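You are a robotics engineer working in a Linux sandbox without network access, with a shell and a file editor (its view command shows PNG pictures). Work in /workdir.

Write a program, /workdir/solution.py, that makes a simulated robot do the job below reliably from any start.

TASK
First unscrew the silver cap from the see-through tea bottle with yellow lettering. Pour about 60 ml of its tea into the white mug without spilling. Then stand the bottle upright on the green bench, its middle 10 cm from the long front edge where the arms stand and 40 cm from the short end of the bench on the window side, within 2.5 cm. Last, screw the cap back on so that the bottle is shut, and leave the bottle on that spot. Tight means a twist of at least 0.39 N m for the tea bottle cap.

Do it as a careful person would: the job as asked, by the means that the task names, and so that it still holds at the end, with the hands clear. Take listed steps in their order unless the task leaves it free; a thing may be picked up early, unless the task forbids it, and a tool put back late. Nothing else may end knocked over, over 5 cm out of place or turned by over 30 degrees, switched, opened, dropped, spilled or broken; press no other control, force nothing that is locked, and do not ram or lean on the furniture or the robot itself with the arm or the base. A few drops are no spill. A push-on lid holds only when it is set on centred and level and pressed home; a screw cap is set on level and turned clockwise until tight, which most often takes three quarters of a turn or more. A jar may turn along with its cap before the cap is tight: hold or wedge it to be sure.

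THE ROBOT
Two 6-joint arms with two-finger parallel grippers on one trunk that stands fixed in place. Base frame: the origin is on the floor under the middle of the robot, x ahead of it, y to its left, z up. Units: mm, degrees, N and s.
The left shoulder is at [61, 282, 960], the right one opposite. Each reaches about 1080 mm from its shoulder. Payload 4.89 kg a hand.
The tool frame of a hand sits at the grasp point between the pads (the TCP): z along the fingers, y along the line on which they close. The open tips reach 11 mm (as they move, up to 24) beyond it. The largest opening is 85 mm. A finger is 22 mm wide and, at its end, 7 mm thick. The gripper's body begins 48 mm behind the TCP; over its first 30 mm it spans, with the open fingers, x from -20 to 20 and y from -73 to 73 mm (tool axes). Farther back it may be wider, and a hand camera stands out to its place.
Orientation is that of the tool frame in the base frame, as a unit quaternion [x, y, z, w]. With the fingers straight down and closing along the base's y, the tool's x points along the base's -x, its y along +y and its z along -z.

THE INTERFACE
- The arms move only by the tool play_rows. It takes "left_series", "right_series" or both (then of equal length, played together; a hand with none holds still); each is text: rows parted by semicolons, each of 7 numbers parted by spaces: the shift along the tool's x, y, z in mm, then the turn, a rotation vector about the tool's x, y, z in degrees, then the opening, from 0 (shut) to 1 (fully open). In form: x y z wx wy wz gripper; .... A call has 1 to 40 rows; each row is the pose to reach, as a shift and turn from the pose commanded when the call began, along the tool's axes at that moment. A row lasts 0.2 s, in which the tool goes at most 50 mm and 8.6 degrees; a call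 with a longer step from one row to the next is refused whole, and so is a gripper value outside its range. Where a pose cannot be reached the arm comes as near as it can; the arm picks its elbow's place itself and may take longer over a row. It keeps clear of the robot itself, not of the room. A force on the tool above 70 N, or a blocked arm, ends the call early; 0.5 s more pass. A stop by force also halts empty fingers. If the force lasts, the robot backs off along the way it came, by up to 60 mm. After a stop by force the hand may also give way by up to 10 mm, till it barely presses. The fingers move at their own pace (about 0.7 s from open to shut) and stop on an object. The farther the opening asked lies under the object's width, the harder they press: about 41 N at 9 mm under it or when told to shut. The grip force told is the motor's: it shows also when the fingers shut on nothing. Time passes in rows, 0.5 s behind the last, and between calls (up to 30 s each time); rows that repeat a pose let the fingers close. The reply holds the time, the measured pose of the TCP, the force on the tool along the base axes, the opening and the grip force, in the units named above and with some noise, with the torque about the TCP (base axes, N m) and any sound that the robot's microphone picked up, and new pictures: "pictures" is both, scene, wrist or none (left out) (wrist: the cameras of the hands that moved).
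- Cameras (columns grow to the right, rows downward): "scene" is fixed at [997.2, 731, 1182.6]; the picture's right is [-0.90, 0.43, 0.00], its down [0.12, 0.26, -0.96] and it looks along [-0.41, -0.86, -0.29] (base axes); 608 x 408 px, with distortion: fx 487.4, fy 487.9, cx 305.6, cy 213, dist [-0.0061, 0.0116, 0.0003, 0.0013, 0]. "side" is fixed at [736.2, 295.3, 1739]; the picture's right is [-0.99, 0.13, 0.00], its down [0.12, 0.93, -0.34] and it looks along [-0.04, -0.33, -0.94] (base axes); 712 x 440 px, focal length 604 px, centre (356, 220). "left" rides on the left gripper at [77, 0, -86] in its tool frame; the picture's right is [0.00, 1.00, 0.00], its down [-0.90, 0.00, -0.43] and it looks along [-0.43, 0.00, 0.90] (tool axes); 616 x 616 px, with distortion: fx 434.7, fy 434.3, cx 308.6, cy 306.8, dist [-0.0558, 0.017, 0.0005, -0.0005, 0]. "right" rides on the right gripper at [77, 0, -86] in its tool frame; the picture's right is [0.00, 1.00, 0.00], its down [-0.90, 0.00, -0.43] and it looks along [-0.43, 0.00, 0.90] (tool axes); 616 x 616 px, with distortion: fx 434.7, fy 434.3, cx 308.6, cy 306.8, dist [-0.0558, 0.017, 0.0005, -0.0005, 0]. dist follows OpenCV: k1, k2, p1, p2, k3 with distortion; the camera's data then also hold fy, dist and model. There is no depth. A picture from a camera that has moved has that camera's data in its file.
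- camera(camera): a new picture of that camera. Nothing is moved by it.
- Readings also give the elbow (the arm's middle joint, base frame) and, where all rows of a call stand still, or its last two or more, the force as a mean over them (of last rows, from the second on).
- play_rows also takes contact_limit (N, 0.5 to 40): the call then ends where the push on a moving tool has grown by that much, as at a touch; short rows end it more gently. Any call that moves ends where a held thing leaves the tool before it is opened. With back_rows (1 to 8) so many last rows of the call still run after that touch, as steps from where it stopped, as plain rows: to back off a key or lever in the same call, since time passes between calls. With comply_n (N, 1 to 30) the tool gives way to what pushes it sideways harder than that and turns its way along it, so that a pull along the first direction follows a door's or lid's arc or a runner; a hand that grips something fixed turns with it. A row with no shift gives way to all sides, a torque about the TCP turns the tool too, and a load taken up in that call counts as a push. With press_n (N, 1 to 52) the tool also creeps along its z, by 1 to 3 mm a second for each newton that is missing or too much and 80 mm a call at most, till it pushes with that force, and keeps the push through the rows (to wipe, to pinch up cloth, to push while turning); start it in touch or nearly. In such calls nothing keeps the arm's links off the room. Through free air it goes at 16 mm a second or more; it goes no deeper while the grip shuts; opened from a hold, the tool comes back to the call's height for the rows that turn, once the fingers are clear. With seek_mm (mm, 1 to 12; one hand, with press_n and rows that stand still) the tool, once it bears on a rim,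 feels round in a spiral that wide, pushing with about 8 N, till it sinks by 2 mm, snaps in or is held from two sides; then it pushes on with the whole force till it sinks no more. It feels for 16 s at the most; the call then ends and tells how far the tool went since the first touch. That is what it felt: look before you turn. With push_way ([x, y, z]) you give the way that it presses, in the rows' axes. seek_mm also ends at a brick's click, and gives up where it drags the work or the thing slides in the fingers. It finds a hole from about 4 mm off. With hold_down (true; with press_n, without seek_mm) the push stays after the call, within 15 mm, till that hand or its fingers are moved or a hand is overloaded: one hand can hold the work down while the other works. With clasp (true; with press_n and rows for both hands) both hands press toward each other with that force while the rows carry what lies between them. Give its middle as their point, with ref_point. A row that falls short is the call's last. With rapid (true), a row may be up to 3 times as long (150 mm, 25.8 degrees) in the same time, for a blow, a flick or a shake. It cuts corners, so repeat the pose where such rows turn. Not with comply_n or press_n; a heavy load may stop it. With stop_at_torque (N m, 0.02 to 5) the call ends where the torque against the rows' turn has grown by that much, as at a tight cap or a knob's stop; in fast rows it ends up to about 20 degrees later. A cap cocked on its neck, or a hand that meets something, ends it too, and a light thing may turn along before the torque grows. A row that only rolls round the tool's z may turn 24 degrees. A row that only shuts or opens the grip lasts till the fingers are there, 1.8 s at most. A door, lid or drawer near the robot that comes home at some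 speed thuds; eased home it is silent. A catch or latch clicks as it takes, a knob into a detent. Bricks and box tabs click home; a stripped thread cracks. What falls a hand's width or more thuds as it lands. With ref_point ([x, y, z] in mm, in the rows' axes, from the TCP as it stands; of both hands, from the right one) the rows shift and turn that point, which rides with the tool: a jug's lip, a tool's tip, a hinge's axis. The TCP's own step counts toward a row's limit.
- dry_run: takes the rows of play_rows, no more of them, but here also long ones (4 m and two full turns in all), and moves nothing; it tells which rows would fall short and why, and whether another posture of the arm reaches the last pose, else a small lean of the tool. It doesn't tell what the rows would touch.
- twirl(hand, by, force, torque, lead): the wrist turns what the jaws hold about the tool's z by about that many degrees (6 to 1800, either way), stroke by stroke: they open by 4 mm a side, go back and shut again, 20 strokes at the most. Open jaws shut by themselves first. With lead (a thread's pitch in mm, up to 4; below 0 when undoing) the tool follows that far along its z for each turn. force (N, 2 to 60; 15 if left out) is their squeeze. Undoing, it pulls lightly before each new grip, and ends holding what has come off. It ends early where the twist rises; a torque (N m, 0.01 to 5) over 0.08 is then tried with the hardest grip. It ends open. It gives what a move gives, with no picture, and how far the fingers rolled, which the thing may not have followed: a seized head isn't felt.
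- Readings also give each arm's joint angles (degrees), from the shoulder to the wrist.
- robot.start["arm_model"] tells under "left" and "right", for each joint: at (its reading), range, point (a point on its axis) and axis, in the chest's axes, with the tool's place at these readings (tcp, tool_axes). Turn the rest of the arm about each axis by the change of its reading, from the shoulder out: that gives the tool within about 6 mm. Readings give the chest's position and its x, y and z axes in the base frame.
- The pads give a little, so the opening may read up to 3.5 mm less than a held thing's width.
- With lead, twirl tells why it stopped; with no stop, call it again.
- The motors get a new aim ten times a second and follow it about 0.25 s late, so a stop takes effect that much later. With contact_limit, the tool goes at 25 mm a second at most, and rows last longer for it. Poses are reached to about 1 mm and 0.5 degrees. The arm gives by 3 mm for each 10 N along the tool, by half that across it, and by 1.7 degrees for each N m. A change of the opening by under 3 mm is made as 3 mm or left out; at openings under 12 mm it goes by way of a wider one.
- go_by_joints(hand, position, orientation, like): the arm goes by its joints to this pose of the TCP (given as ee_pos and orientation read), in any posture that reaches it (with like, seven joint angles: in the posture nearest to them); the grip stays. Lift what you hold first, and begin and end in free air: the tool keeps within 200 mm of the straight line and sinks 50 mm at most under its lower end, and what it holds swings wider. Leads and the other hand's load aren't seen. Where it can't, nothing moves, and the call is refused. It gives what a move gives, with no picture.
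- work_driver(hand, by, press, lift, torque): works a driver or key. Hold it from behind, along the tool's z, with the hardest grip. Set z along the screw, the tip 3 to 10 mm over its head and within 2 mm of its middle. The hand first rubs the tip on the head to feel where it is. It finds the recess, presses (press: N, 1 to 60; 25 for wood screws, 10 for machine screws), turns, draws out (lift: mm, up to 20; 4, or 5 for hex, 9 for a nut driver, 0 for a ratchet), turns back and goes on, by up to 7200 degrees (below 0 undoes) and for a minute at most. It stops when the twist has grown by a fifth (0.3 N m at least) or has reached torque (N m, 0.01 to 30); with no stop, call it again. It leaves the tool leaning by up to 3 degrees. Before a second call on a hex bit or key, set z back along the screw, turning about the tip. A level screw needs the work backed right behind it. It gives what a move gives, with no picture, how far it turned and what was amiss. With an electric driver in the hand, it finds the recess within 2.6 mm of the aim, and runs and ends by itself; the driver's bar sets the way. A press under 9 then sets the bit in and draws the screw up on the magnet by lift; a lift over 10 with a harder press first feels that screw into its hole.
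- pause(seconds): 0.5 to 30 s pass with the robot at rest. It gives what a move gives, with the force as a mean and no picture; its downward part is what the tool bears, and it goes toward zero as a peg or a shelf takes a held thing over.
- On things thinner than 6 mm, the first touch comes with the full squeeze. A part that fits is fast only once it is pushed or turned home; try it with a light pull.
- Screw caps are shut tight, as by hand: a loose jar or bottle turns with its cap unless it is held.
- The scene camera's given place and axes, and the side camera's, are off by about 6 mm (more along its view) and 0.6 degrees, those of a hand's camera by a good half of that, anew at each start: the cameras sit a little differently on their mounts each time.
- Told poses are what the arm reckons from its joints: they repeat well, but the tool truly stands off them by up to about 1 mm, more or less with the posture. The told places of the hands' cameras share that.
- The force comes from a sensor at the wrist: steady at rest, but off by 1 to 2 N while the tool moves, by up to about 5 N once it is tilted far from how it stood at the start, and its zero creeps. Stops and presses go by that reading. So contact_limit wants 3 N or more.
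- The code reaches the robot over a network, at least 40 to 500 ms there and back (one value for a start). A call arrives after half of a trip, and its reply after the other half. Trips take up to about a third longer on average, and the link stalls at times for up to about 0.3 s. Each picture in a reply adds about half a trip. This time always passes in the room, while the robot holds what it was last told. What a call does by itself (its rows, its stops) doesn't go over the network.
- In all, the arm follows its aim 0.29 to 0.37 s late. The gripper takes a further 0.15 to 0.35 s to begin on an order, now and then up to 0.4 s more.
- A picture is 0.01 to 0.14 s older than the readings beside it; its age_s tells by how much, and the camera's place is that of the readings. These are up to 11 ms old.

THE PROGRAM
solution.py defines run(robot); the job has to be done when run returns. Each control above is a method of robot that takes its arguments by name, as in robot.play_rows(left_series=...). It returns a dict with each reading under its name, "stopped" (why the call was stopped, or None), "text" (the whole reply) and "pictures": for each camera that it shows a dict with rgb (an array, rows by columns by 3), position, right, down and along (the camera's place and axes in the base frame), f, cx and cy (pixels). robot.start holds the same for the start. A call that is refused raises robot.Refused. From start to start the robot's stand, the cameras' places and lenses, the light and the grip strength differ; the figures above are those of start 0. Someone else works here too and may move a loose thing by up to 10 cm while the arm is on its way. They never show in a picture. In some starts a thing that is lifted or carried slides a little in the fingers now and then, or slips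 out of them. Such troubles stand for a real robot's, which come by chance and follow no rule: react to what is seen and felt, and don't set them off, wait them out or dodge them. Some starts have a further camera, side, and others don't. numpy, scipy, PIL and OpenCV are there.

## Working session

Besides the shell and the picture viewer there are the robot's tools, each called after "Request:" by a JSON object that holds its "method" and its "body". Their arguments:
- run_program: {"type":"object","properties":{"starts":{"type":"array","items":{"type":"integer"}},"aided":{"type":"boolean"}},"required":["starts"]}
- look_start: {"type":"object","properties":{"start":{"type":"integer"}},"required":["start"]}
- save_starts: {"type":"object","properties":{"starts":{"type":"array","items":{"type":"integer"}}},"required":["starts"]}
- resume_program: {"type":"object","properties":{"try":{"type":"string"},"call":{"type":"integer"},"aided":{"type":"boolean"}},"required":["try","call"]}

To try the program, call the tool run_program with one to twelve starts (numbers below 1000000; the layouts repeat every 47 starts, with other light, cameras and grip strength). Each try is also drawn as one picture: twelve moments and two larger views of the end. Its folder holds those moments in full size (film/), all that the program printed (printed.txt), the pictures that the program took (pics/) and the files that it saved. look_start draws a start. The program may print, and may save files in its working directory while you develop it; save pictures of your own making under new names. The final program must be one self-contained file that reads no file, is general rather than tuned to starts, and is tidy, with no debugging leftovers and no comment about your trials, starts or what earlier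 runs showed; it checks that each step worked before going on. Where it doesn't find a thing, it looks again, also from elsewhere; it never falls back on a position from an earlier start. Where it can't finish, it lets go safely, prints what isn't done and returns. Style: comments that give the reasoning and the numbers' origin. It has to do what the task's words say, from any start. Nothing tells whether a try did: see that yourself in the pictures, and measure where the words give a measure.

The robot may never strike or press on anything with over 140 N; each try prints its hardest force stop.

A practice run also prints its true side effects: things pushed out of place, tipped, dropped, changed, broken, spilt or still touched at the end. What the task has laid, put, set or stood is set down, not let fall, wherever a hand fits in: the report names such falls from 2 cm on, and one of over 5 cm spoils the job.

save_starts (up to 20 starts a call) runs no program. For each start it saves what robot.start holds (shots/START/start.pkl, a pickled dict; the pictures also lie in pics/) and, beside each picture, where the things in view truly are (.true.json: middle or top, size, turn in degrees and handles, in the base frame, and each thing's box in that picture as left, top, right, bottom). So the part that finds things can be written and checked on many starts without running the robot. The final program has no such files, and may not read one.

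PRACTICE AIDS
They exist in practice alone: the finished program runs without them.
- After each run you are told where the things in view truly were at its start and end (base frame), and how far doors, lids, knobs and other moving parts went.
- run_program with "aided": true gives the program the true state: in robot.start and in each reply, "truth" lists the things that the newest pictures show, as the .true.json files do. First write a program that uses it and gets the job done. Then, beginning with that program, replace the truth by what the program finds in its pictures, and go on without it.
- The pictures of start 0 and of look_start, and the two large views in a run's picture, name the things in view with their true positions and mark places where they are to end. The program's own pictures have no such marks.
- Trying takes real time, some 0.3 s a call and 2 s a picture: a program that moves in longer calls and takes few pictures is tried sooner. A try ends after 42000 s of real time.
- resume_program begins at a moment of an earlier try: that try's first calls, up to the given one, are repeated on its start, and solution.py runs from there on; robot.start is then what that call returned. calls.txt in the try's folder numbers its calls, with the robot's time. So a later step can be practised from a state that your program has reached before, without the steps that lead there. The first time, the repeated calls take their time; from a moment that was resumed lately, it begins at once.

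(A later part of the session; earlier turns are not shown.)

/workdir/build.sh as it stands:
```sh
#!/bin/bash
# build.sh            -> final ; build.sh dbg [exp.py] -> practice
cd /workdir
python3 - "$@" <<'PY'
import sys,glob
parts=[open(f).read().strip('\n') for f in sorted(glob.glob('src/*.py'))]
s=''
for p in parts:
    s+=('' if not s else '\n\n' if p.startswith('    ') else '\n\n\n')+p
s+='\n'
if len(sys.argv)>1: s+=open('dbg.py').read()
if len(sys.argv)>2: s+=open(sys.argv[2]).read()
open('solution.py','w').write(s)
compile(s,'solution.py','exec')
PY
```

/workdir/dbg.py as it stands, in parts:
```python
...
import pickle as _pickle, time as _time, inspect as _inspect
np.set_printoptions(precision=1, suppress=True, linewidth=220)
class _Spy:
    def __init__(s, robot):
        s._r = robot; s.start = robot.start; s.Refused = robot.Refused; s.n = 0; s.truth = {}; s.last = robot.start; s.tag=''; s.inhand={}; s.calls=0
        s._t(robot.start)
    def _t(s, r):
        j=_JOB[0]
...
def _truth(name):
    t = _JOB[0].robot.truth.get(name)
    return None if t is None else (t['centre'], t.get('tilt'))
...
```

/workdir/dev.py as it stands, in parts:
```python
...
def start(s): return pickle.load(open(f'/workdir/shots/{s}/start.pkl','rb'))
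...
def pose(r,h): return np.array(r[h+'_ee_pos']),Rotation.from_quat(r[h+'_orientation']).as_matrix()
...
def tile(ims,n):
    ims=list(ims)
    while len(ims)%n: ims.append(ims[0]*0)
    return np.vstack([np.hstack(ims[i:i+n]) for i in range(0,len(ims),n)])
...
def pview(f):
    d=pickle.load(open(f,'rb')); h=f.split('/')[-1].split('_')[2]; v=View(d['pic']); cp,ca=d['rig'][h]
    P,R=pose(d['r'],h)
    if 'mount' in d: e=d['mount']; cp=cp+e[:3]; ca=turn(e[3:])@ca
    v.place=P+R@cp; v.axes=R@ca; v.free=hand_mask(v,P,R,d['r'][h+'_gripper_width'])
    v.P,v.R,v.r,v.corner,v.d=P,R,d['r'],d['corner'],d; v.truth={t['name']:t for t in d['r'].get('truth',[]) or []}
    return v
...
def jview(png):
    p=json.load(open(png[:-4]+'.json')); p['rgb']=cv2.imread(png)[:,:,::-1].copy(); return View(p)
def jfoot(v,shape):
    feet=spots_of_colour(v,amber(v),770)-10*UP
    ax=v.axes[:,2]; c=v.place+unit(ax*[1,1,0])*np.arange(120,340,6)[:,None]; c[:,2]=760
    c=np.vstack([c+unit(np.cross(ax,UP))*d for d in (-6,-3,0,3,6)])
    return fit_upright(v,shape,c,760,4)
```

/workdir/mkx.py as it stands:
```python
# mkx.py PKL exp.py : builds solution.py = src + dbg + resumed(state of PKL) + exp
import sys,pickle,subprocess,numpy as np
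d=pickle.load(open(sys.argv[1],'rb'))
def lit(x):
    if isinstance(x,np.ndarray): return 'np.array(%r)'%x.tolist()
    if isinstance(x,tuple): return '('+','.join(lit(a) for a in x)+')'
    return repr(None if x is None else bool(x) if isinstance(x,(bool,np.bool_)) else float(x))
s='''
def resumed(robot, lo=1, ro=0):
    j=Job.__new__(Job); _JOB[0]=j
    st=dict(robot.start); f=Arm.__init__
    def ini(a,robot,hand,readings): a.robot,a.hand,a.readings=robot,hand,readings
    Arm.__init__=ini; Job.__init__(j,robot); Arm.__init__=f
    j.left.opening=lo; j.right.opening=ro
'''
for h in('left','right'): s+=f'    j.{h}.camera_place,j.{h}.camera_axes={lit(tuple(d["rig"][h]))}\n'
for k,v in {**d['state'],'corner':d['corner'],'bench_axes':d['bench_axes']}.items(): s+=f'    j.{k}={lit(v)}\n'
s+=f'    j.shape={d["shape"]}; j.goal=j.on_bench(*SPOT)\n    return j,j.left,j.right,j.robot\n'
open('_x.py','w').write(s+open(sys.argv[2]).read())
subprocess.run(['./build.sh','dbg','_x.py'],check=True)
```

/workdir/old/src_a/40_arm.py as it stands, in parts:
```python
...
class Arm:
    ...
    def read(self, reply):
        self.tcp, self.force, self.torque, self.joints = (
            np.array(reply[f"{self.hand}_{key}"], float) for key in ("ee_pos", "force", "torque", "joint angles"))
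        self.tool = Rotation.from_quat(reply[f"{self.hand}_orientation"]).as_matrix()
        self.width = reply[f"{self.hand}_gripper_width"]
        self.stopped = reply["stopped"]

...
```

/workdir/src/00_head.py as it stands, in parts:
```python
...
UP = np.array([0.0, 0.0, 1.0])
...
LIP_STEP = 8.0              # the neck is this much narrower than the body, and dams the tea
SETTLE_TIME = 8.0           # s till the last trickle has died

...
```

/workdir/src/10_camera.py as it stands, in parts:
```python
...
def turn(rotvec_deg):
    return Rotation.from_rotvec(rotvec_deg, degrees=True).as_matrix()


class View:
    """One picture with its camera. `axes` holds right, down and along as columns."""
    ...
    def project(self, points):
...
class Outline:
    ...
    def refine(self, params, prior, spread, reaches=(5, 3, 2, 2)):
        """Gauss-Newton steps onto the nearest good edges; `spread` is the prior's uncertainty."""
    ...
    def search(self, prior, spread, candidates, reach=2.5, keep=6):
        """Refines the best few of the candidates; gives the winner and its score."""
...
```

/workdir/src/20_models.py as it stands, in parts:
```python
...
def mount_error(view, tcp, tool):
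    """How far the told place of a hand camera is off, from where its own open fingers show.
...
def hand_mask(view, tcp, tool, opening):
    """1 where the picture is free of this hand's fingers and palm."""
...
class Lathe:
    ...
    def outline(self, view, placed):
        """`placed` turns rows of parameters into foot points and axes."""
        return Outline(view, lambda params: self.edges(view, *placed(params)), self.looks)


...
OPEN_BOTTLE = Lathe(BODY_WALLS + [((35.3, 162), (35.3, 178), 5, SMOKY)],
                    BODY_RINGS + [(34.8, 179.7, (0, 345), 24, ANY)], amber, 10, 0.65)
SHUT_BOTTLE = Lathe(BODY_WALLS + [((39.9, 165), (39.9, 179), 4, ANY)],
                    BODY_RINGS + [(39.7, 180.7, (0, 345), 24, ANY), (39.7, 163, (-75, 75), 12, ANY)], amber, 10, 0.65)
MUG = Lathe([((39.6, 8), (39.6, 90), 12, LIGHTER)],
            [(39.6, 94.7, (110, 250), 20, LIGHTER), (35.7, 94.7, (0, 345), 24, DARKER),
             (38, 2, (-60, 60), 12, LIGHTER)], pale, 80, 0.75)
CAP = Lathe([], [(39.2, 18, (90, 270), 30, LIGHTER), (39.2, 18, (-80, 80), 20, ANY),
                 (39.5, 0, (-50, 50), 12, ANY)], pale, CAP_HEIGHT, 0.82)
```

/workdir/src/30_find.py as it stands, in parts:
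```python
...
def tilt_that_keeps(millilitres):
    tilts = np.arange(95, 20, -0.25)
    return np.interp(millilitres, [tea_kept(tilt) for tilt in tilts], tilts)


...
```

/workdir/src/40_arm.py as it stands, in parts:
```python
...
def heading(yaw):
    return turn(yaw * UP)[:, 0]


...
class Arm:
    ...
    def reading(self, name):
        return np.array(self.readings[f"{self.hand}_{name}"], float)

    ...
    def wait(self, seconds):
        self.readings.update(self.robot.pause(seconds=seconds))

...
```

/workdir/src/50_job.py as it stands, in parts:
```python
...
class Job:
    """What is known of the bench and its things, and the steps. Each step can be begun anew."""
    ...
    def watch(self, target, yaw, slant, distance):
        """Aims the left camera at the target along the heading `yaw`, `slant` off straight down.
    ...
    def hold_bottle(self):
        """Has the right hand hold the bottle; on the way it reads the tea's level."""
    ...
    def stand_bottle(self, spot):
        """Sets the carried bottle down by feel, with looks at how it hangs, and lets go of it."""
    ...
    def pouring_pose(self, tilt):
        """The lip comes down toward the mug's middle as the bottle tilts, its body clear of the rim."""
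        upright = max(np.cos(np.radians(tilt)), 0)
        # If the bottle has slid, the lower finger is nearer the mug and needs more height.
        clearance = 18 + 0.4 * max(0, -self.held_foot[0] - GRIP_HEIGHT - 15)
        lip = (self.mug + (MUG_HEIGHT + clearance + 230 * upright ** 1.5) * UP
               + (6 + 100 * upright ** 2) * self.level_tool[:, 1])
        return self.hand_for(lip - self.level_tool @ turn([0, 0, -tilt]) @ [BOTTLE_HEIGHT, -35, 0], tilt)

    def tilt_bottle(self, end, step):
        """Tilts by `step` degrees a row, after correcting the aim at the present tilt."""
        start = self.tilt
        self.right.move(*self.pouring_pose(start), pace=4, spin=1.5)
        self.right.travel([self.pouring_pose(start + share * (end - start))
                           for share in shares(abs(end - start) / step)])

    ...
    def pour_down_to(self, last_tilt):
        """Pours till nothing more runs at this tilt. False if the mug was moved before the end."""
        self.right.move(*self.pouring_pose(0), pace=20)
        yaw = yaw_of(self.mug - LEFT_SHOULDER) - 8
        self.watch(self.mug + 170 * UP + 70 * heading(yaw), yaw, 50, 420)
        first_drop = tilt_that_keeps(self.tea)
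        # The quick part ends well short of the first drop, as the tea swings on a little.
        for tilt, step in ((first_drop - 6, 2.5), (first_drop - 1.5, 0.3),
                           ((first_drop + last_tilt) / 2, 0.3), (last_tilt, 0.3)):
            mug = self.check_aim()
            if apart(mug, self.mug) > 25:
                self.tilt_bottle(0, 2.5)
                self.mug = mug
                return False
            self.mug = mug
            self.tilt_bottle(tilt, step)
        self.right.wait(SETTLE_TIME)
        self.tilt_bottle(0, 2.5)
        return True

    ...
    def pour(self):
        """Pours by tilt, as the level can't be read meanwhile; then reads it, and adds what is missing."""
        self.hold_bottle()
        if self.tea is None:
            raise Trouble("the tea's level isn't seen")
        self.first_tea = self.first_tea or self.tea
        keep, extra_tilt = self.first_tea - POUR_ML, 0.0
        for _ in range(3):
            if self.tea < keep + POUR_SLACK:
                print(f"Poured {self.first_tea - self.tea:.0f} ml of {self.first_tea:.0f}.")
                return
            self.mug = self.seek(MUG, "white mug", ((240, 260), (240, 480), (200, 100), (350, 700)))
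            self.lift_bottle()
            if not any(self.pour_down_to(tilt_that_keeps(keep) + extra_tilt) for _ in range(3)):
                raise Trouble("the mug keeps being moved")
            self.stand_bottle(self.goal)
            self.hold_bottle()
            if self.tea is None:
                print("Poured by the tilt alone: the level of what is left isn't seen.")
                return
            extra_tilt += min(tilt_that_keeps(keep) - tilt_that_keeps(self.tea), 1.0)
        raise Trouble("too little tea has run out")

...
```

```bash
cd /workdir && cat > x11.py <<'E'
def snap(j,tag):
    p=j.robot.camera(camera='left'); R=j.right
    print(tag,j.robot.tag[:4],'t',j.robot.last['time_s'],'tilt %.2f'%j.tilt,R.reading('joint angles'),_truth('tea bottle'))
def run(robot):
    j,L,R,r=resumed(robot,1,0)
    j.watch(j.mug+60*UP,-95,55,330); L.wait(0.5); snap(j,'before')
    fd=tilt_that_keeps(j.tea); last=tilt_that_keeps(j.tea-60); print(fd,last)
    j.tilt_bottle(fd-6,2.5); snap(j,'quick')
    j.tilt_bottle(fd-1.5,0.3); snap(j,'near')
    for t in np.linspace(fd,last,5): j.tilt_bottle(t,0.3); snap(j,'pour')
    for k in range(3): R.wait(2.5); snap(j,'settle')
    j.tilt_bottle(0,2.5); snap(j,'back')
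E
python3 mkx.py runs/030_start19/p_14_*.pkl x11.py
```

```text
(no output)
```

Request:
{"method": "resume_program", "body": {"try": "030_start19", "call": 68, "aided": true}}

```text
start 19: the program ran to its end; ended at 181 s after 33 calls; force stops 0; side effects: bottle is still touched; picture: runs/031_start19/film.png
truly, at the start (base frame, mm): tea bottle middle [690.0, -20.0, 850.0], turned -90.0 degrees; mug middle [840.0, -168.0, 807.0], turned -90.0 degrees; right bench end top [730.0, 40.0, 760.0], turned -90.0 degrees; tea bottle cap middle [690.0, -20.0, 933.0], turned -90.0 degrees; microfibre cloth middle [729.0, -228.0, 763.0], its own corners [[670.0, -165.0, 765.0], [669.0, -281.0, 765.0], [784.0, -290.0, 763.0], [786.0, -173.0, 763.0]], 100% lying open; power bank middle [655.0, 270.0, 771.0], turned -98.0 degrees
truly, at the end (base frame, mm): tea bottle middle [880.0, -287.0, 1013.0], turned -90.0 degrees; mug middle [840.0, -168.0, 807.0], turned -90.0 degrees; right bench end top [730.0, 40.0, 760.0], turned -90.0 degrees; parts scale tare button middle [884.0, -45.0, 779.0], slid to -0.0 (shut 0.0, open 2.0); parts scale middle [970.0, 10.0, 769.0], turned -90.0 degrees; parts scoop middle [960.0, -250.0, 776.0], turned 0.0 degrees; tea bottle cap middle [785.0, 154.0, 769.0], turned -22.0 degrees; earphone jack middle [866.0, 200.0, 763.0], turned -90.0 degrees; microfibre cloth middle [729.0, -228.0, 763.0], its own corners [[670.0, -165.0, 765.0], [669.0, -281.0, 765.0], [784.0, -290.0, 763.0], [786.0, -173.0, 763.0]], 100% lying open; earphone cord middle [761.0, 262.0, 761.0]; top right parts cabinet drawer middle [1230.0, -266.0, 1008.0], slid to 0.0 (shut 0.0, open 125.0); second right parts cabinet drawer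 middle [1230.0, -266.0, 935.0], slid to 0.0 (shut 0.0, open 125.0); top third parts cabinet drawer middle [1230.0, -169.0, 1008.0], slid to 0.0 (shut 0.0, open 125.0); second left parts cabinet drawer middle [1230.0, 25.0, 935.0], slid to 0.0 (shut 0.0, open 125.0); top left parts cabinet drawer middle [1230.0, 25.0, 1008.0], slid to 0.0 (shut 0.0, open 125.0); second third parts cabinet drawer middle [1230.0, -169.0, 935.0], slid to 0.0 (shut 0.0, open 125.0)
truly, parts that move: parts scale tare button slides from 0 (shut) to 2 (open) mm: -0 at the start, -0 to -0 on the way, -0 at the end; top right parts cabinet drawer slides from 0 (shut) to 125 (open) mm: 0 at the start, 0 to 0 on the way, 0 at the end; second right parts cabinet drawer slides from 0 (shut) to 125 (open) mm: 0 at the start, 0 to 0 on the way, 0 at the end; top third parts cabinet drawer slides from 0 (shut) to 125 (open) mm: 0 at the start, 0 to 0 on the way, 0 at the end; second third parts cabinet drawer slides from 0 (shut) to 125 (open) mm: 0 at the start, 0 to 0 on the way, 0 at the end; third right parts cabinet drawer slides from 0 (shut) to 125 (open) mm: 0 at the start, 0 to 0 on the way, 0 at the end; third third parts cabinet drawer slides from 0 (shut) to 125 (open) mm: 0 at the start, 0 to 0 on the way, 0 at the end; top second parts cabinet drawer slides from 0 (shut) to 125 (open) mm: 0 at the start, 0 to 0 on the way, 0 at the end
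before p_01 t 131.6 tilt -0.16 [ -6.2  34.7   0.   87.1  31.8 -68.7   0.2] ([881.0, -287.0, 1013.0], 0)
86.08700156637491 89.87150182032289
quick p_02 t 140.3 tilt 80.17 [ -3.8  42.1   0.   91.1  43.3 -71.2 -80.2] ([870.0, -252.0, 908.0], 80)
near p_03 t 145.4 tilt 84.63 [ -3.4  42.3   0.   91.2  43.6 -71.6 -84.6] ([869.0, -248.0, 906.0], 85)
pour p_04 t 148.6 tilt 86.05 [ -3.2  42.2   0.   91.2  43.1 -71.8 -86.1] ([868.0, -245.0, 906.0], 86)
pour p_05 t 151.5 tilt 86.98 [ -3.2  42.3   0.   91.3  43.9 -71.8 -86.9] ([869.0, -245.0, 906.0], 87)
pour p_06 t 154.4 tilt 87.96 [ -3.2  42.1   0.   91.1  43.  -71.8 -88. ] ([869.0, -246.0, 906.0], 88)
pour p_07 t 157.6 tilt 88.96 [ -3.   42.2   0.   91.4  44.  -72.  -88.9] ([868.0, -244.0, 906.0], 89)
pour p_08 t 160.6 tilt 89.99 [ -3.   42.    0.   91.1  43.  -72.  -90.1] ([868.0, -243.0, 907.0], 90)
settle p_09 t 164.1 tilt 89.99 [ -3.   42.    0.   91.1  43.  -72.  -90.1] ([868.0, -244.0, 907.0], 90)
settle p_10 t 167.7 tilt 89.99 [ -3.   42.    0.   91.1  43.  -72.  -90.1] ([868.0, -244.0, 907.0], 90)
settle p_11 t 171.3 tilt 89.99 [ -3.   42.    0.   91.1  43.  -72.  -90.1] ([868.0, -243.0, 907.0], 90)
back p_12 t 180.6 tilt 0.29 [ -6.2  34.6   0.   87.6  32.6 -69.   -0.2] ([880.0, -287.0, 1014.0], 1)
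```

```bash
cd /workdir && cat > m6.py <<'E'
from dev import *
ims=[]
for f in sorted(glob.glob('runs/'+sys.argv[1]+'*/p_*snap.pkl')):
    v=pview(f); c=v.project(v.d['state']['mug']+60*UP); s=175; W,H=460,400
    M=np.array([[-2*s/W,0,c[0]+s],[0,-2*s/W,c[1]+s*H/W]])
    im=cv2.warpAffine(v.rgb[:,:,::-1].copy(),M,(W,H),flags=cv2.INTER_CUBIC|cv2.WARP_INVERSE_MAP); cv2.putText(im,f.split('/')[-1][:4],(5,15),0,0.5,(0,0,255),2); ims.append(im)
cv2.imwrite('v/m.png',tile(ims,4))
E
python3 m6.py 031
```

```text
(no output)
```

View /workdir/v/m.png

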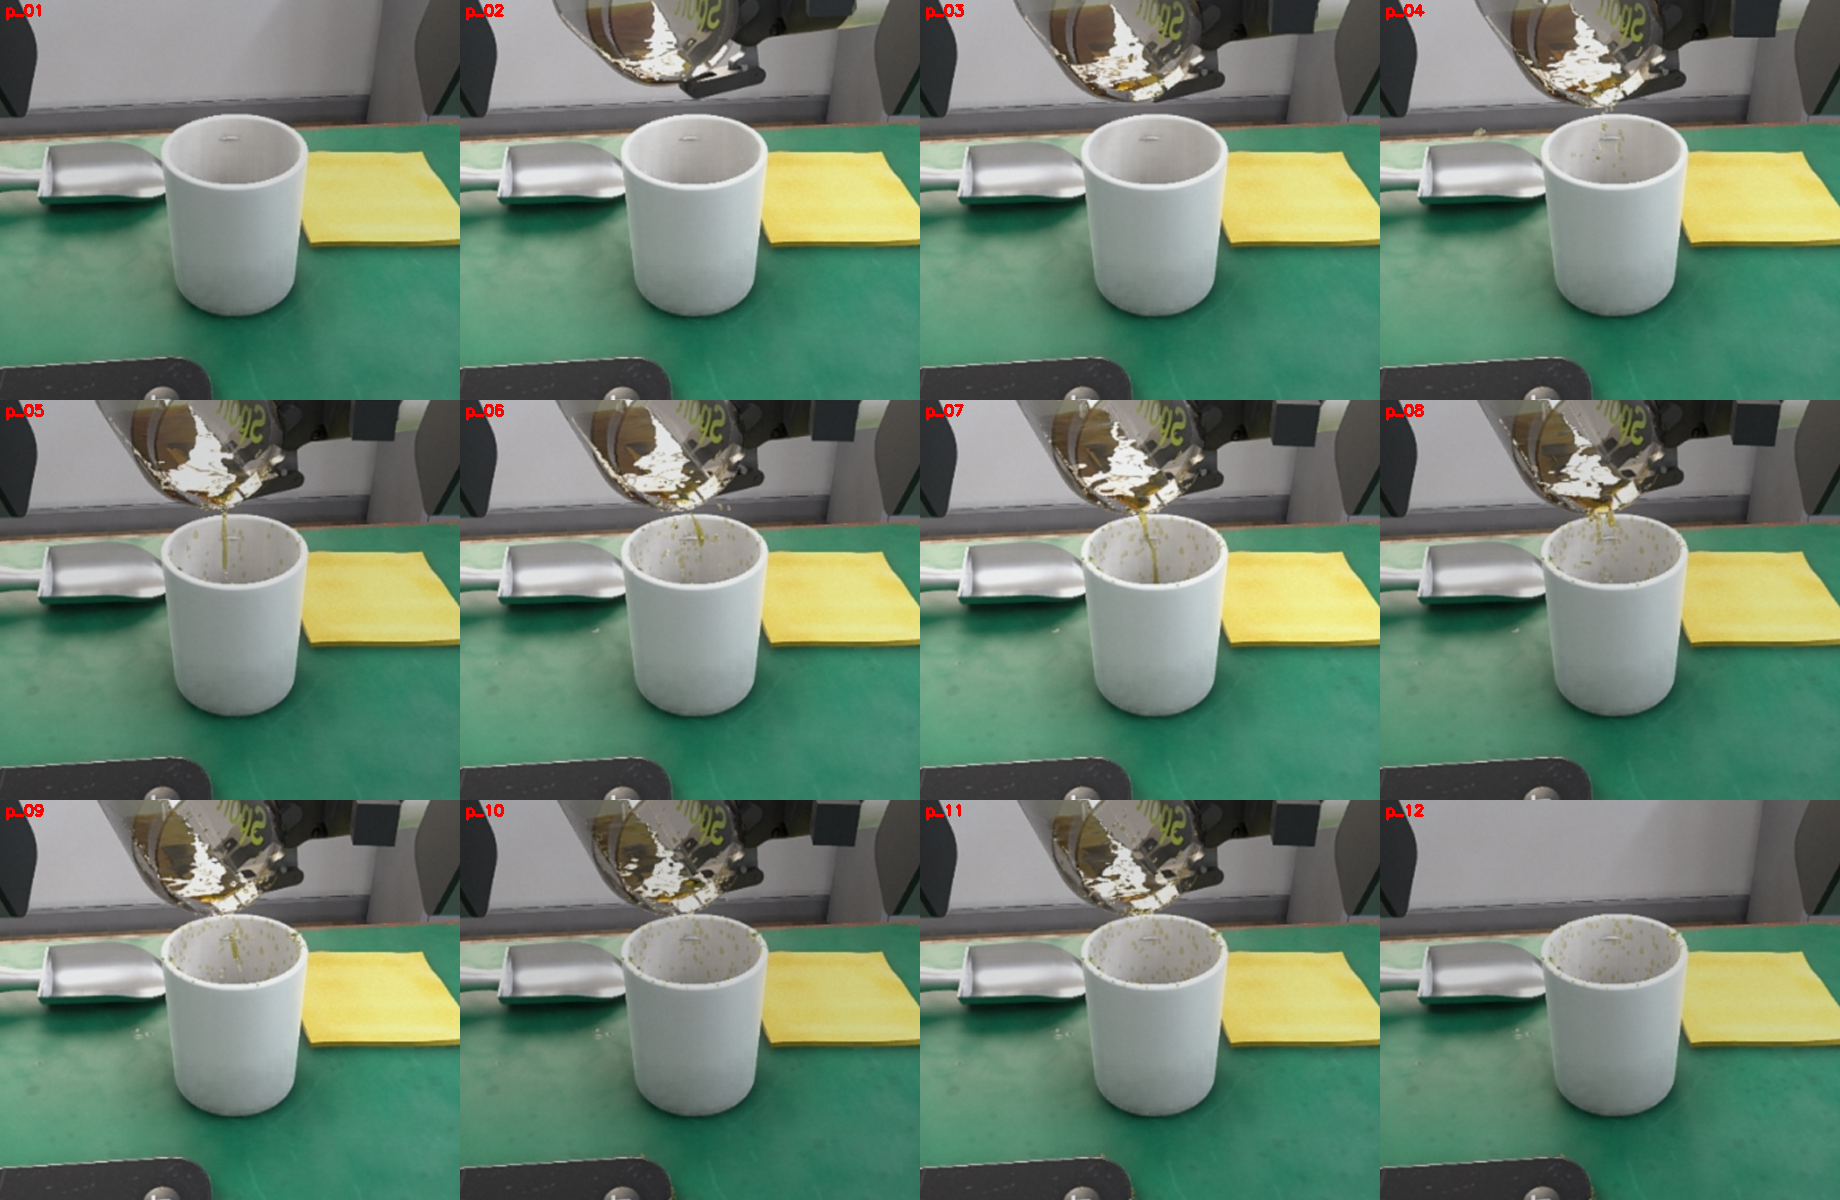

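```bash
cd /workdir; grep -H "Poured" runs/02[0-8]*/printed.txt | sed 's/runs.//; s/.printed.txt//'; cat > x12.py <<'E'
def snap(j,tag):
    p=j.robot.camera(camera='left'); R=j.right
    print(tag,j.robot.tag[:4],'t',j.robot.last['time_s'],'tilt %.2f'%j.tilt)
def run(robot):
    j,L,R,r=resumed(robot,1,0)
    j.watch(j.mug+60*UP,-95,55,330); L.wait(0.5); snap(j,'before')
    fd=tilt_that_keeps(j.tea); last=tilt_that_keeps(j.tea-60); print(fd,last)
    j.tilt_bottle(fd-6,2.5); j.tilt_bottle(last,0.3); R.wait(5); snap(j,'poured')
    for k in range(4): R.wait(30); snap(j,'settle')
    j.tilt_bottle(0,2.5); snap(j,'back')
    j.stand_bottle(j.goal); j.hold_bottle()
E
python3 mkx.py runs/030_start19/p_14_*.pkl x12.py
```

```text
022_start10:Poured 61 ml of 85.
022_start11:Poured 66 ml of 110.
022_start12:Poured 58 ml of 112.
022_start7:Poured 62 ml of 115.
022_start8:Poured 58 ml of 94.
022_start9:Poured 60 ml of 95.
026_start13:Poured 56 ml of 92.
028_start12:Poured 59 ml of 112.
```

Request:
{"method": "resume_program", "body": {"try": "030_start19", "call": 68}}

```text
start 19: the program ran to its end; ended at 342 s after 51 calls; force stops 0; side effects: bottle is still touched; picture: runs/032_start19/film.png
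truly, at the start (base frame, mm): tea bottle middle [690.0, -20.0, 850.0], turned -90.0 degrees; mug middle [840.0, -168.0, 807.0], turned -90.0 degrees; right bench end top [730.0, 40.0, 760.0], turned -90.0 degrees; tea bottle cap middle [690.0, -20.0, 933.0], turned -90.0 degrees; microfibre cloth middle [729.0, -228.0, 763.0], its own corners [[670.0, -165.0, 765.0], [669.0, -281.0, 765.0], [784.0, -290.0, 763.0], [786.0, -173.0, 763.0]], 100% lying open; power bank middle [655.0, 270.0, 771.0], turned -98.0 degrees
truly, at the end (base frame, mm): tea bottle middle [701.0, 50.0, 850.0], turned -89.0 degrees; mug middle [840.0, -168.0, 807.0], turned -90.0 degrees; right bench end top [730.0, 40.0, 760.0], turned -90.0 degrees; tea bottle cap middle [785.0, 154.0, 769.0], turned -22.0 degrees; parts scale tare button middle [884.0, -45.0, 779.0], slid to -0.0 (shut 0.0, open 2.0); earphone jack middle [866.0, 200.0, 763.0], turned -90.0 degrees; earphone cord middle [761.0, 262.0, 761.0]; power bank middle [655.0, 270.0, 771.0], turned -98.0 degrees; parts scale middle [970.0, 10.0, 769.0], turned -90.0 degrees; microfibre cloth middle [729.0, -228.0, 763.0], its own corners [[670.0, -165.0, 765.0], [669.0, -281.0, 765.0], [784.0, -290.0, 763.0], [786.0, -173.0, 763.0]], 100% lying open; used blue glove middle [767.0, 370.0, 813.0]; teal scrap pail middle [764.0, 374.0, 813.0], turned -90.0 degrees; earphone middle [693.0, 362.0, 767.0], turned -85.0 degrees; parts scoop middle [960.0, -250.0, 776.0], turned 0.0 degrees; phone middle [706.0, 498.0, 764.0], turned -102.0 degrees
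truly, parts that move: parts scale tare button slides from 0 (shut) to 2 (open) mm: -0 at the start, -0 to -0 on the way, -0 at the end; top right parts cabinet drawer slides from 0 (shut) to 125 (open) mm: 0 at the start, 0 to 0 on the way, 0 at the end; second right parts cabinet drawer slides from 0 (shut) to 125 (open) mm: 0 at the start, 0 to 0 on the way, 0 at the end; top third parts cabinet drawer slides from 0 (shut) to 125 (open) mm: 0 at the start, 0 to 0 on the way, 0 at the end; second third parts cabinet drawer slides from 0 (shut) to 125 (open) mm: 0 at the start, 0 to 0 on the way, 0 at the end; third right parts cabinet drawer slides from 0 (shut) to 125 (open) mm: 0 at the start, 0 to 0 on the way, 0 at the end; third third parts cabinet drawer slides from 0 (shut) to 125 (open) mm: 0 at the start, 0 to 0 on the way, 0 at the end; bottom right parts cabinet drawer slides from 0 (shut) to 125 (open) mm: 0 at the start, 0 to 0 on the way, 0 at the end
before p_01 t 131.5 tilt -0.24
86.08700156637491 89.87150182032289
poured p_02 t 154.4 tilt 90.06
settle p_03 t 185.7 tilt 90.06
settle p_04 t 216.8 tilt 90.06
settle p_05 t 247.9 tilt 90.06
settle p_06 t 278.9 tilt 90.06
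back p_07 t 288.5 tilt 0.03
> stand_bottle 288.5 call 20 [700.   49.9 759.7]
   p_08_left_carry_over 297.9 CAP [785.2 154.6 760.1] q 0.95 
   p_08_left_carry_over 297.9 held OPEN_BOTTLE mid [12.9  0.1 -0.1] axis [89.4  0.1  0.6] q 0.77 
   p_09_left_stand_bottle 304.3 held OPEN_BOTTLE mid [11.8  0.2 -0.7] axis [89.3  0.1  0.7] q 0.85 
   p_10_left_stand_bottle 308.9 held OPEN_BOTTLE mid [10.6  0.1  0.7] axis [89.3  0.3 -0.7] q 0.87 
   stop 312.7 call 31 stopped in row 12 (right hand): the force on the tool changed by as much as was asked; the commanded pose now lies on the row's li [700.4, 49.6, 839.7]
   p_11_left_stand_bottle 313.9 held OPEN_BOTTLE mid [11.1  0.2  0.7] axis [89.7  0.1 -0.3] q 0.89 
   p_12_right_approach_bottle 323.2 OPEN_BOTTLE [700.7  48.8 760.4] q 0.91 
   p_13_right_approach_bottle 326.0 OPEN_BOTTLE [701.   49.2 760.1] q 0.92 
   p_14_right_approach_bottle 329.7 OPEN_BOTTLE [700.8  49.6 760.1] q 0.88 
   p_15_right_approach_bottle 333.1 OPEN_BOTTLE [701.4  49.9 758.6] q 0.81 
   TEA 29.92555498103493
   TEA 29.371378036941692
   TEA 27.154670260568732
```

```bash
cd /workdir; python3 m6.py 032
```

```text
(no output)
```

View /workdir/v/m.png

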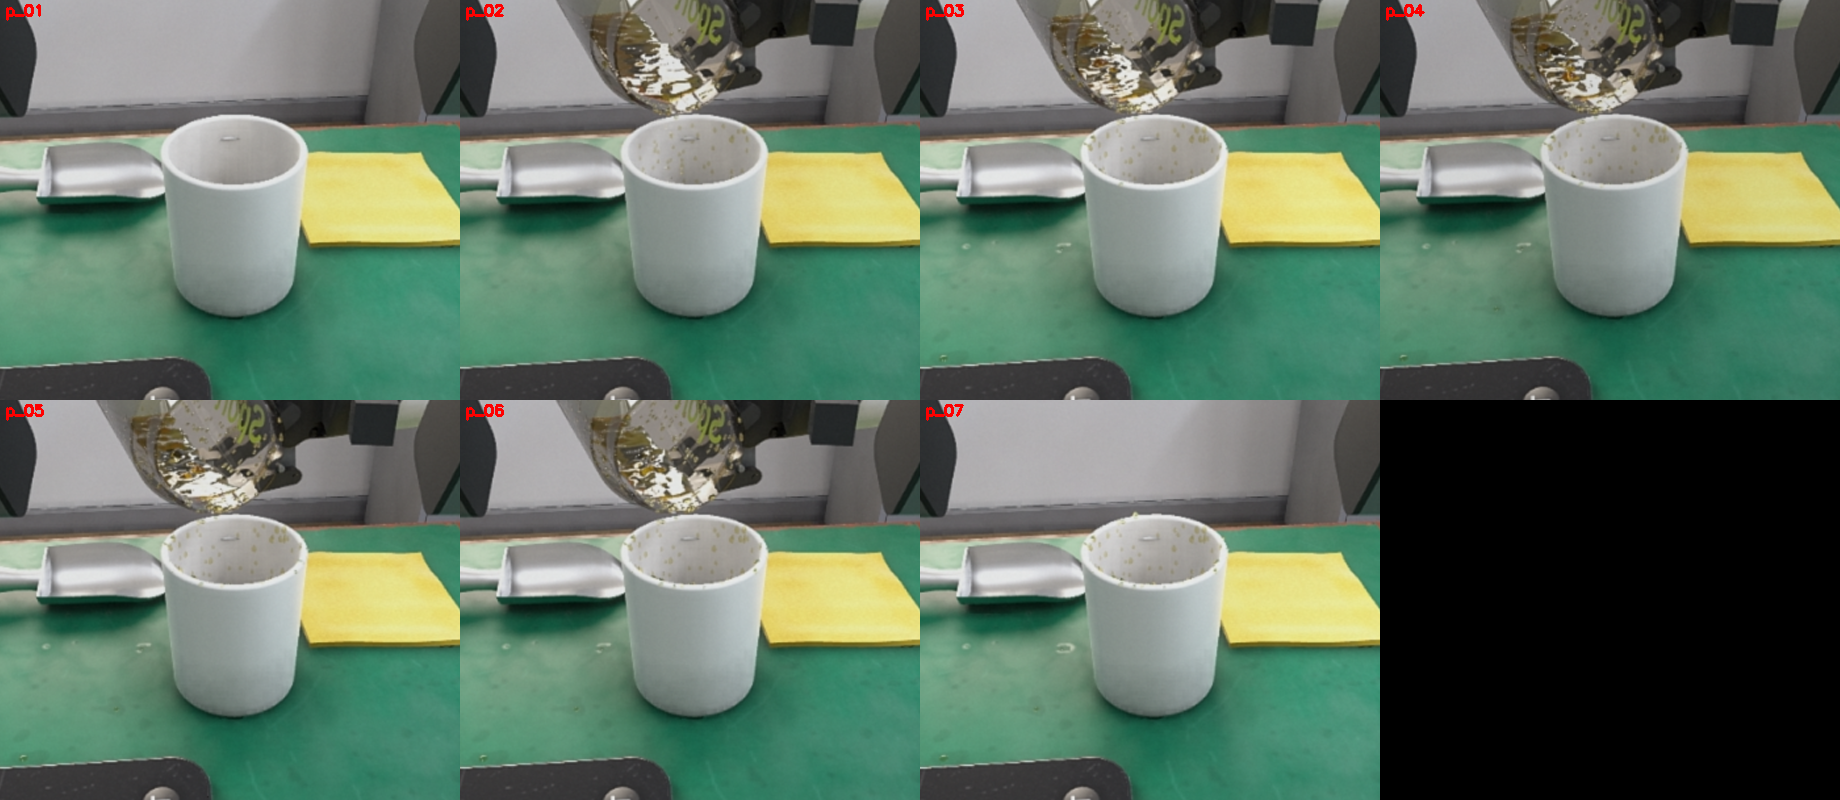

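```bash
cd /workdir && cat > b5.py <<'E'
from dev import *
import multiprocessing as mp,re
def one(run):
    s=int(run.split('start')[1]); st=start(s); P0,R0=pose(st,'right'); v0=View(st['pictures']['right'])
    cp,ca=(v0.place-P0)@R0,R0.T@v0.axes
    fs=sorted(glob.glob(run+'/pics/*_right.png'))
    def hand(v): R=v.axes@ca.T; return v.place-R@cp,R
    v=jview(fs[1]); err,q=mount_error(v,*hand(v)); out=[]
    fs=[f for f in fs if abs(jview(f).place[2]-917)<8][:8]
    for i,f in enumerate(fs):
        v=jview(f); P,R=hand(v); v.place=v.place+R@err[:3]; v.axes=R@turn(err[3:])@R.T@v.axes; v.free=hand_mask(v,P,R,85)
        sh=SHUT_BOTTLE if i<4 else OPEN_BOTTLE
        foot,_=jfoot(v,sh); z=heading(15)
        o=sh.outline(v,lambda p:(p[:,:3],turn(p[:,3:4]*z)@UP))
        p=o.refine([*foot,0],np.array([*foot,0]),[5,5,5,2],(3,2,2,2)); out.append(p[3])
    m=re.search(r'Poured (\d+) ml of (\d+)',open(run+'/printed.txt').read())
    return run,s%6,np.array(out),(int(m[1]),int(m[2])) if m else (52,81),err[3:]
if __name__=='__main__':
    with mp.Pool(2) as p: Rs=p.map(one,sorted(sum([glob.glob('runs/'+a) for a in sys.argv[1:]],[])))
    for r in sorted(Rs,key=lambda r:r[1]): print(r[0][5:],r[1],r[2],'%.2f'%np.median(r[2]),r[3],r[4])
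    print(np.corrcoef([np.median(r[2]) for r in Rs],[r[3][0] for r in Rs])[0,1])
E
python3 b5.py '029*' '022*' '026*' '028*'
```

```text
022_start12 0 [-0.07  0.11  0.08  0.06  0.05  0.04  0.03  0.16] 0.05 (58, 112) [-0.1   0.13 -0.05]
028_start12 0 [-0.26  0.02  0.08  0.08  0.08  0.19  0.01  0.19] 0.08 (59, 112) [-0.09  0.14 -0.04]
029_start18 0 [-0.32 -0.08 -0.02  0.09 -0.04  0.1   0.13  0.1 ] 0.04 (56, 86) [-0.35  0.13  0.25]
022_start7 1 [-0.05 -0.   -0.13 -0.07 -0.24 -0.12 -0.12 -0.57] -0.12 (62, 115) [-0.07  0.11 -0.12]
026_start13 1 [-0.35  0.16  0.17  0.16  0.02  0.3   0.22  0.24] 0.17 (56, 92) [-0.13  0.05  0.02]
029_start19 1 [-0.4  -0.06  0.06  0.09  0.48  0.22  0.05 -0.09] 0.05 (53, 109) [-0.02  0.21 -0.12]
022_start8 2 [-0.73 -0.45 -0.49 -0.42 -0.18 -0.49 -0.55 -0.35] -0.47 (58, 94) [ 0.11  0.12 -0.12]
029_start14 2 [-0.27 -0.09  0.04  0.03  0.15  0.15 -0.05  0.11] 0.03 (60, 87) [-0.06  0.16 -0.46]
029_start20 2 [-0.04  0.09  0.05  0.12  0.1   0.17  0.09  0.07] 0.09 (63, 88) [ 0.23  0.17 -0.09]
022_start9 3 [-0.35 -0.21  0.01  0.05 -0.05  0.09 -0.04 -0.11] -0.04 (60, 95) [-0.22  0.28 -0.17]
029_start15 3 [-0.26 -0.19 -0.09 -0.07 -0.22  0.01 -0.13 -0.19] -0.16 (52, 81) [-0.04 -0.16 -0.31]
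029_start21 3 [-0.41 -0.24 -0.1  -0.02 -0.2  -0.05 -0.21 -0.08] -0.15 (57, 103) [-0.    0.1   0.12]
022_start10 4 [-0.11  0.18  0.11  0.09  0.17  0.03  0.07  0.18] 0.10 (61, 85) [-0.22  0.03  0.26]
029_start16 4 [-0.38  0.23  0.12  0.29  0.26  0.14  0.16  0.08] 0.15 (65, 103) [0.13 0.04 0.08]
029_start22 4 [0.07 0.18 0.3  0.2  0.14 0.1  0.11 0.23] 0.16 (62, 89) [-0.29 -0.18  0.25]
022_start11 5 [-0.1  -0.13 -0.06 -0.05 -0.09 -0.06 -0.1  -0.03] -0.07 (66, 110) [-0.12  0.08  0.07]
029_start17 5 [-0.3  -0.01  0.18  0.24  0.47  0.14  0.04  0.19] 0.16 (64, 84) [-0.46 -0.05 -0.06]
029_start23 5 [-0.19  0.01  0.15  0.13  0.27  0.34  0.1   0.13] 0.13 (63, 104) [ 0.34 -0.2  -0.55]
0.2893187429174759
```

```bash
cd /workdir && python3 - <<'E'
def sub(f,a,b):
    s=open(f).read(); assert s.count(a)==1,(f,a,s.count(a)); open(f,'w').write(s.replace(a,b))
f='src/50_job.py'
sub(f,'''        first_drop = tilt_that_keeps(self.tea)
        # The quick part ends well short of the first drop, as the tea swings on a little.
        for tilt, step in ((first_drop - 6, 2.5), (first_drop - 1.5, 0.3),
                           ((first_drop + last_tilt) / 2, 0.3), (last_tilt, 0.3)):
''','''        # The quick part ends well short of the first drop, as the tea swings on a little. The slow
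        # part is done in one go, since droplets scatter from the lip while the tea stands at it.
        for tilt, step in ((tilt_that_keeps(self.tea) - 6, 2.5), (last_tilt, 0.3)):
''')
sub(f,"clearance = 18 +","clearance = 15 +")
sub(f,'''            extra_tilt += min(tilt_that_keeps(keep) - tilt_that_keeps(self.tea), 1.0)
''','''            # A second go lets some 3 ml trickle out even at the same tilt.
            extra_tilt += min(tilt_that_keeps(keep + 3) - tilt_that_keeps(self.tea), 1.0)
''')
sub('src/00_head.py',"SETTLE_TIME = 8.0           # s till the last trickle has died","SETTLE_TIME = 5.0           # s till the stream has thinned to single drops")
s=open('dbg.py').read()
s+='''_tb = Job.tilt_bottle
def _tb2(self, end, step):
    t0=self.robot.last['time_s']; _tb(self, end, step); print('   tilt to %.2f got %.2f' % (end, self.tilt), t0, self.robot.last['time_s'])
Job.tilt_bottle = _tb2
'''
open('dbg.py','w').write(s)
E
cat > x13.py <<'E'
def run(robot):
    j,L,R,r=resumed(robot,1,0)
    first=j.tea; j.pour_down_to(tilt_that_keeps(j.tea-60)); j.stand_bottle(j.goal); j.hold_bottle(); print('Poured',first-j.tea,'of',first)
E
python3 mkx.py runs/030_start19/p_14_*.pkl x13.py
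```

```text
(no output)
```

Request:
{"method": "resume_program", "body": {"try": "030_start19", "call": 68}}

```text
start 19: the program ran to its end; ended at 218 s after 44 calls; force stops 0; side effects: bottle is still touched; picture: runs/033_start19/film.png
truly, at the start (base frame, mm): tea bottle middle [690.0, -20.0, 850.0], turned -90.0 degrees; mug middle [840.0, -168.0, 807.0], turned -90.0 degrees; right bench end top [730.0, 40.0, 760.0], turned -90.0 degrees; tea bottle cap middle [690.0, -20.0, 933.0], turned -90.0 degrees; microfibre cloth middle [729.0, -228.0, 763.0], its own corners [[670.0, -165.0, 765.0], [669.0, -281.0, 765.0], [784.0, -290.0, 763.0], [786.0, -173.0, 763.0]], 100% lying open; power bank middle [655.0, 270.0, 771.0], turned -98.0 degrees
truly, at the end (base frame, mm): tea bottle middle [700.0, 48.0, 850.0], turned -89.0 degrees; mug middle [840.0, -168.0, 807.0], turned -90.0 degrees; right bench end top [730.0, 40.0, 760.0], turned -90.0 degrees; tea bottle cap middle [785.0, 154.0, 769.0], turned -22.0 degrees; parts scale tare button middle [884.0, -45.0, 779.0], slid to -0.0 (shut 0.0, open 2.0); earphone jack middle [866.0, 200.0, 763.0], turned -90.0 degrees; earphone cord middle [761.0, 262.0, 761.0]; power bank middle [655.0, 270.0, 771.0], turned -98.0 degrees; parts scale middle [970.0, 10.0, 769.0], turned -90.0 degrees; microfibre cloth middle [729.0, -228.0, 763.0], its own corners [[670.0, -165.0, 765.0], [669.0, -281.0, 765.0], [784.0, -290.0, 763.0], [786.0, -173.0, 763.0]], 100% lying open; used blue glove middle [767.0, 370.0, 813.0]; teal scrap pail middle [764.0, 374.0, 813.0], turned -90.0 degrees; earphone middle [693.0, 362.0, 767.0], turned -85.0 degrees; parts scoop middle [960.0,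 -250.0, 776.0], turned 0.0 degrees; phone middle [706.0, 498.0, 764.0], turned -102.0 degrees
truly, parts that move: parts scale tare button slides from 0 (shut) to 2 (open) mm: -0 at the start, -0 to -0 on the way, -0 at the end; top right parts cabinet drawer slides from 0 (shut) to 125 (open) mm: 0 at the start, 0 to 0 on the way, 0 at the end; second right parts cabinet drawer slides from 0 (shut) to 125 (open) mm: 0 at the start, 0 to 0 on the way, 0 at the end; top third parts cabinet drawer slides from 0 (shut) to 125 (open) mm: 0 at the start, 0 to 0 on the way, 0 at the end; second third parts cabinet drawer slides from 0 (shut) to 125 (open) mm: 0 at the start, 0 to 0 on the way, 0 at the end; third right parts cabinet drawer slides from 0 (shut) to 125 (open) mm: 0 at the start, 0 to 0 on the way, 0 at the end; third third parts cabinet drawer slides from 0 (shut) to 125 (open) mm: 0 at the start, 0 to 0 on the way, 0 at the end; bottom right parts cabinet drawer slides from 0 (shut) to 125 (open) mm: 0 at the start, 0 to 0 on the way, 0 at the end
> pour_down_to 126.5 call 0 89.87150182032289
   p_01_left_check_aim 131.7 MUG [ 842.  -151.4  760.7] q 0.91 
   p_01_left_check_aim 131.7 held OPEN_BOTTLE mid [13.4  0.3  0.8] axis [89.3 -0.1  0.7] q 0.69 
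   tilt to 80.09 got 79.96 131.7 140.5
   p_02_left_check_aim 141.7 MUG [ 841.6 -150.8  761.1] q 0.95 
   p_02_left_check_aim 141.7 held OPEN_BOTTLE mid [10.4 -0.1  3.5] axis [89.4 -0.2 -0.6] q 0.80 
   tilt to 89.87 got 90.09 141.7 151.1
   tilt to 0.00 got 0.33 156.8 166.0
> stand_bottle 166.0 call 13 [700.   49.9 759.7]
   p_03_left_carry_over 175.0 CAP [785.8 154.  759.9] q 0.95 
   p_03_left_carry_over 175.0 held OPEN_BOTTLE mid [12.6  0.2  0.1] axis [89.6  0.1  0.4] q 0.75 
   p_04_left_stand_bottle 181.5 held OPEN_BOTTLE mid [12.1  0.2  1.3] axis [89.5 -0.3 -0.3] q 0.89 
   p_05_left_stand_bottle 186.1 held OPEN_BOTTLE mid [10.8  0.2  1.4] axis [89.3 -0.3 -0.6] q 0.90 
   stop 189.8 call 24 stopped in row 12 (right hand): the force on the tool changed by as much as was asked; the commanded pose now lies on the row's li [699.0, 48.7, 839.9]
   p_06_left_stand_bottle 191.0 held OPEN_BOTTLE mid [12.2  0.2  1.5] axis [89.4 -0.  -0.6] q 0.89 
   p_07_right_approach_bottle 200.4 OPEN_BOTTLE [698.5  48.4 760.6] q 0.92 
   p_08_right_approach_bottle 203.2 OPEN_BOTTLE [700.   48.6 760. ] q 0.88 
   p_09_right_approach_bottle 206.7 OPEN_BOTTLE [699.2  48.5 760.2] q 0.89 
   p_10_right_approach_bottle 210.2 OPEN_BOTTLE [699.6  48.2 758.8] q 0.79 
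   TEA 47.93630566406523
   TEA 49.32174802429833
   TEA 46.55086330383213
Poured 61.05182667427188 of 108.98813233833711
```

```bash
cd /workdir; python3 mkx.py runs/030_start16/p_14_*.pkl x13.py
```

```text
(no output)
```

Request:
{"method": "resume_program", "body": {"try": "030_start16", "call": 68}}

```text
start 16: the program ran to its end; ended at 207 s after 44 calls; force stops 0; side effects: bottle is still touched; picture: runs/034_start16/film.png
truly, at the start (base frame, mm): tea bottle middle [790.0, 30.0, 850.0], turned -90.0 degrees; mug middle [940.0, -118.0, 807.0], turned -90.0 degrees; right bench end top [830.0, 90.0, 760.0], turned -90.0 degrees; tea bottle cap middle [790.0, 30.0, 933.0], turned -90.0 degrees
truly, at the end (base frame, mm): tea bottle middle [802.0, 100.0, 850.0], turned -87.0 degrees; mug middle [940.0, -118.0, 807.0], turned -90.0 degrees; right bench end top [830.0, 90.0, 760.0], turned -90.0 degrees; tea bottle cap middle [883.0, 211.0, 769.0], turned -36.0 degrees; parts scale tare button middle [984.0, 5.0, 779.0], slid to -0.0 (shut 0.0, open 2.0); earphone jack middle [966.0, 250.0, 763.0], turned -90.0 degrees; earphone cord middle [861.0, 312.0, 761.0]; power bank middle [755.0, 320.0, 771.0], turned -98.0 degrees; parts scale middle [1070.0, 60.0, 769.0], turned -90.0 degrees; microfibre cloth middle [829.0, -178.0, 763.0], its own corners [[770.0, -115.0, 765.0], [769.0, -231.0, 765.0], [884.0, -240.0, 763.0], [886.0, -123.0, 763.0]], 100% lying open; used blue glove middle [867.0, 420.0, 813.0]; teal scrap pail middle [864.0, 424.0, 813.0], turned -90.0 degrees; earphone middle [793.0, 412.0, 767.0], turned -85.0 degrees; parts scoop middle [1060.0, -200.0, 776.0], turned 0.0 degrees; phone middle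 [806.0, 548.0, 764.0], turned -102.0 degrees
truly, parts that move: parts scale tare button slides from 0 (shut) to 2 (open) mm: -0 at the start, -0 to -0 on the way, -0 at the end; second third parts cabinet drawer slides from 0 (shut) to 125 (open) mm: 0 at the start, 0 to 0 on the way, 0 at the end; third third parts cabinet drawer slides from 0 (shut) to 125 (open) mm: 0 at the start, 0 to 0 on the way, 0 at the end; top second parts cabinet drawer slides from 0 (shut) to 125 (open) mm: 0 at the start, 0 to 0 on the way, 0 at the end; bottom right parts cabinet drawer slides from 0 (shut) to 125 (open) mm: 0 at the start, 0 to 0 on the way, 0 at the end; second second parts cabinet drawer slides from 0 (shut) to 125 (open) mm: 0 at the start, 0 to 0 on the way, 0 at the end; bottom third parts cabinet drawer slides from 0 (shut) to 125 (open) mm: 0 at the start, 0 to 0 on the way, 0 at the end; third second parts cabinet drawer slides from 0 (shut) to 125 (open) mm: 0 at the start, 0 to 0 on the way, 0 at the end
> pour_down_to 119.0 call 0 90.3271275970274
   p_01_left_check_aim 123.8 MUG [ 942.1 -100.1  761.1] q 0.88 
   p_01_left_check_aim 123.8 held OPEN_BOTTLE mid [11.9  0.4  1.7] axis [89.6  0.1  0.4] q 0.69 
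   tilt to 80.43 got 80.52 123.8 132.5
   p_02_left_check_aim 133.6 MUG [ 941.9 -100.   761.6] q 0.94 
   p_02_left_check_aim 133.6 held OPEN_BOTTLE mid [ 5.9 -0.2  3.5] axis [89.4 -0.6  0.2] q 0.75 
   tilt to 90.33 got 90.39 133.6 142.5
   tilt to 0.00 got 0.14 148.0 157.1
> stand_bottle 157.1 call 13 [802.8 100.5 760.6]
   p_03_left_carry_over 165.7 CAP [883.8 211.3 760.4] q 0.96 
   p_03_left_carry_over 165.7 held OPEN_BOTTLE mid [11.   0.1 -0.2] axis [89.7  0.3 -0.1] q 0.75 
   p_04_left_stand_bottle 171.9 held OPEN_BOTTLE mid [10.5  0.3  0.3] axis [89.   0.1 -1. ] q 0.91 
   p_05_left_stand_bottle 176.0 held OPEN_BOTTLE mid [9.7 0.1 0.6] axis [88.8  0.3 -1.2] q 0.88 
   stop 179.6 call 24 stopped in row 13 (right hand): the force on the tool changed by as much as was asked; the commanded pose now lies on the row's li [801.9, 100.2, 841.0]
   p_06_left_stand_bottle 180.7 held OPEN_BOTTLE mid [9.5 0.3 0.8] axis [89.2  0.  -0.8] q 0.88 
   p_07_right_approach_bottle 189.7 OPEN_BOTTLE [801.4  99.3 760. ] q 0.90 
   p_08_right_approach_bottle 192.1 OPEN_BOTTLE [801.9  99.9 760.2] q 0.92 
   p_09_right_approach_bottle 195.3 OPEN_BOTTLE [801.3  99.8 760. ] q 0.89 
   p_10_right_approach_bottle 198.3 OPEN_BOTTLE [802.  100.  760.1] q 0.82 
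   TEA 43.22580163927268
   TEA 42.394536223132825
   TEA 41.28618233494633
Poured 60.68237537820975 of 102.98454877732702
```

```bash
cd /workdir && python3 - <<'E'
s=open('dbg.py').read()
s=s.replace("np.set_printoptions(precision=1, suppress=True, linewidth=220)\n","""np.set_printoptions(precision=1, suppress=True, linewidth=220)
import builtins as _b
def print(*a, **k):
    with open('log.txt', 'a') as f: _b.print(*a, file=f)
    if a and isinstance(a[0], str) and (a[0][:1].isupper() or a[0][:1] == '#'): _b.print(*a)
""")
open('dbg.py','w').write(s)
E
cat > sm.sh <<'E'
#!/bin/bash
for d in runs/$1*; do echo "== $d slides $(grep -c '!! slid' $d/log.txt) $(grep -E 'tilt to (8[7-9]|9)' $d/log.txt | cut -c12-26 | tr '\n' ' ') tea: $(grep TEA $d/log.txt | cut -c8-11 | tr '\n' ' ') seek: $(grep -cE 'it sank' $d/log.txt)/$(grep -c cap_in_hand $d/log.txt) lowq: $(grep -oE "(CAP|MUG|BOTTLE) .*q 0\.[0-6][0-9]" $d/log.txt | grep -oE "^[A-Z]+|q 0\.[0-9]+" | tr '\n' ' ') mincap $(grep -oE "CAP .*q [01]\.[0-9]+" $d/log.txt | grep -oE "[01]\.[0-9]+$" | sort | head -1) minmug $(grep -oE "MUG .*q [01]\.[0-9]+" $d/log.txt | grep -oE "[01]\.[0-9]+$" | sort | head -1)"; grep -E "!! moved|Trouble|SOUND|Error" $d/log.txt | head -5 | cut -c1-170; done
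E
./build.sh dbg
```

```text
(no output)
```

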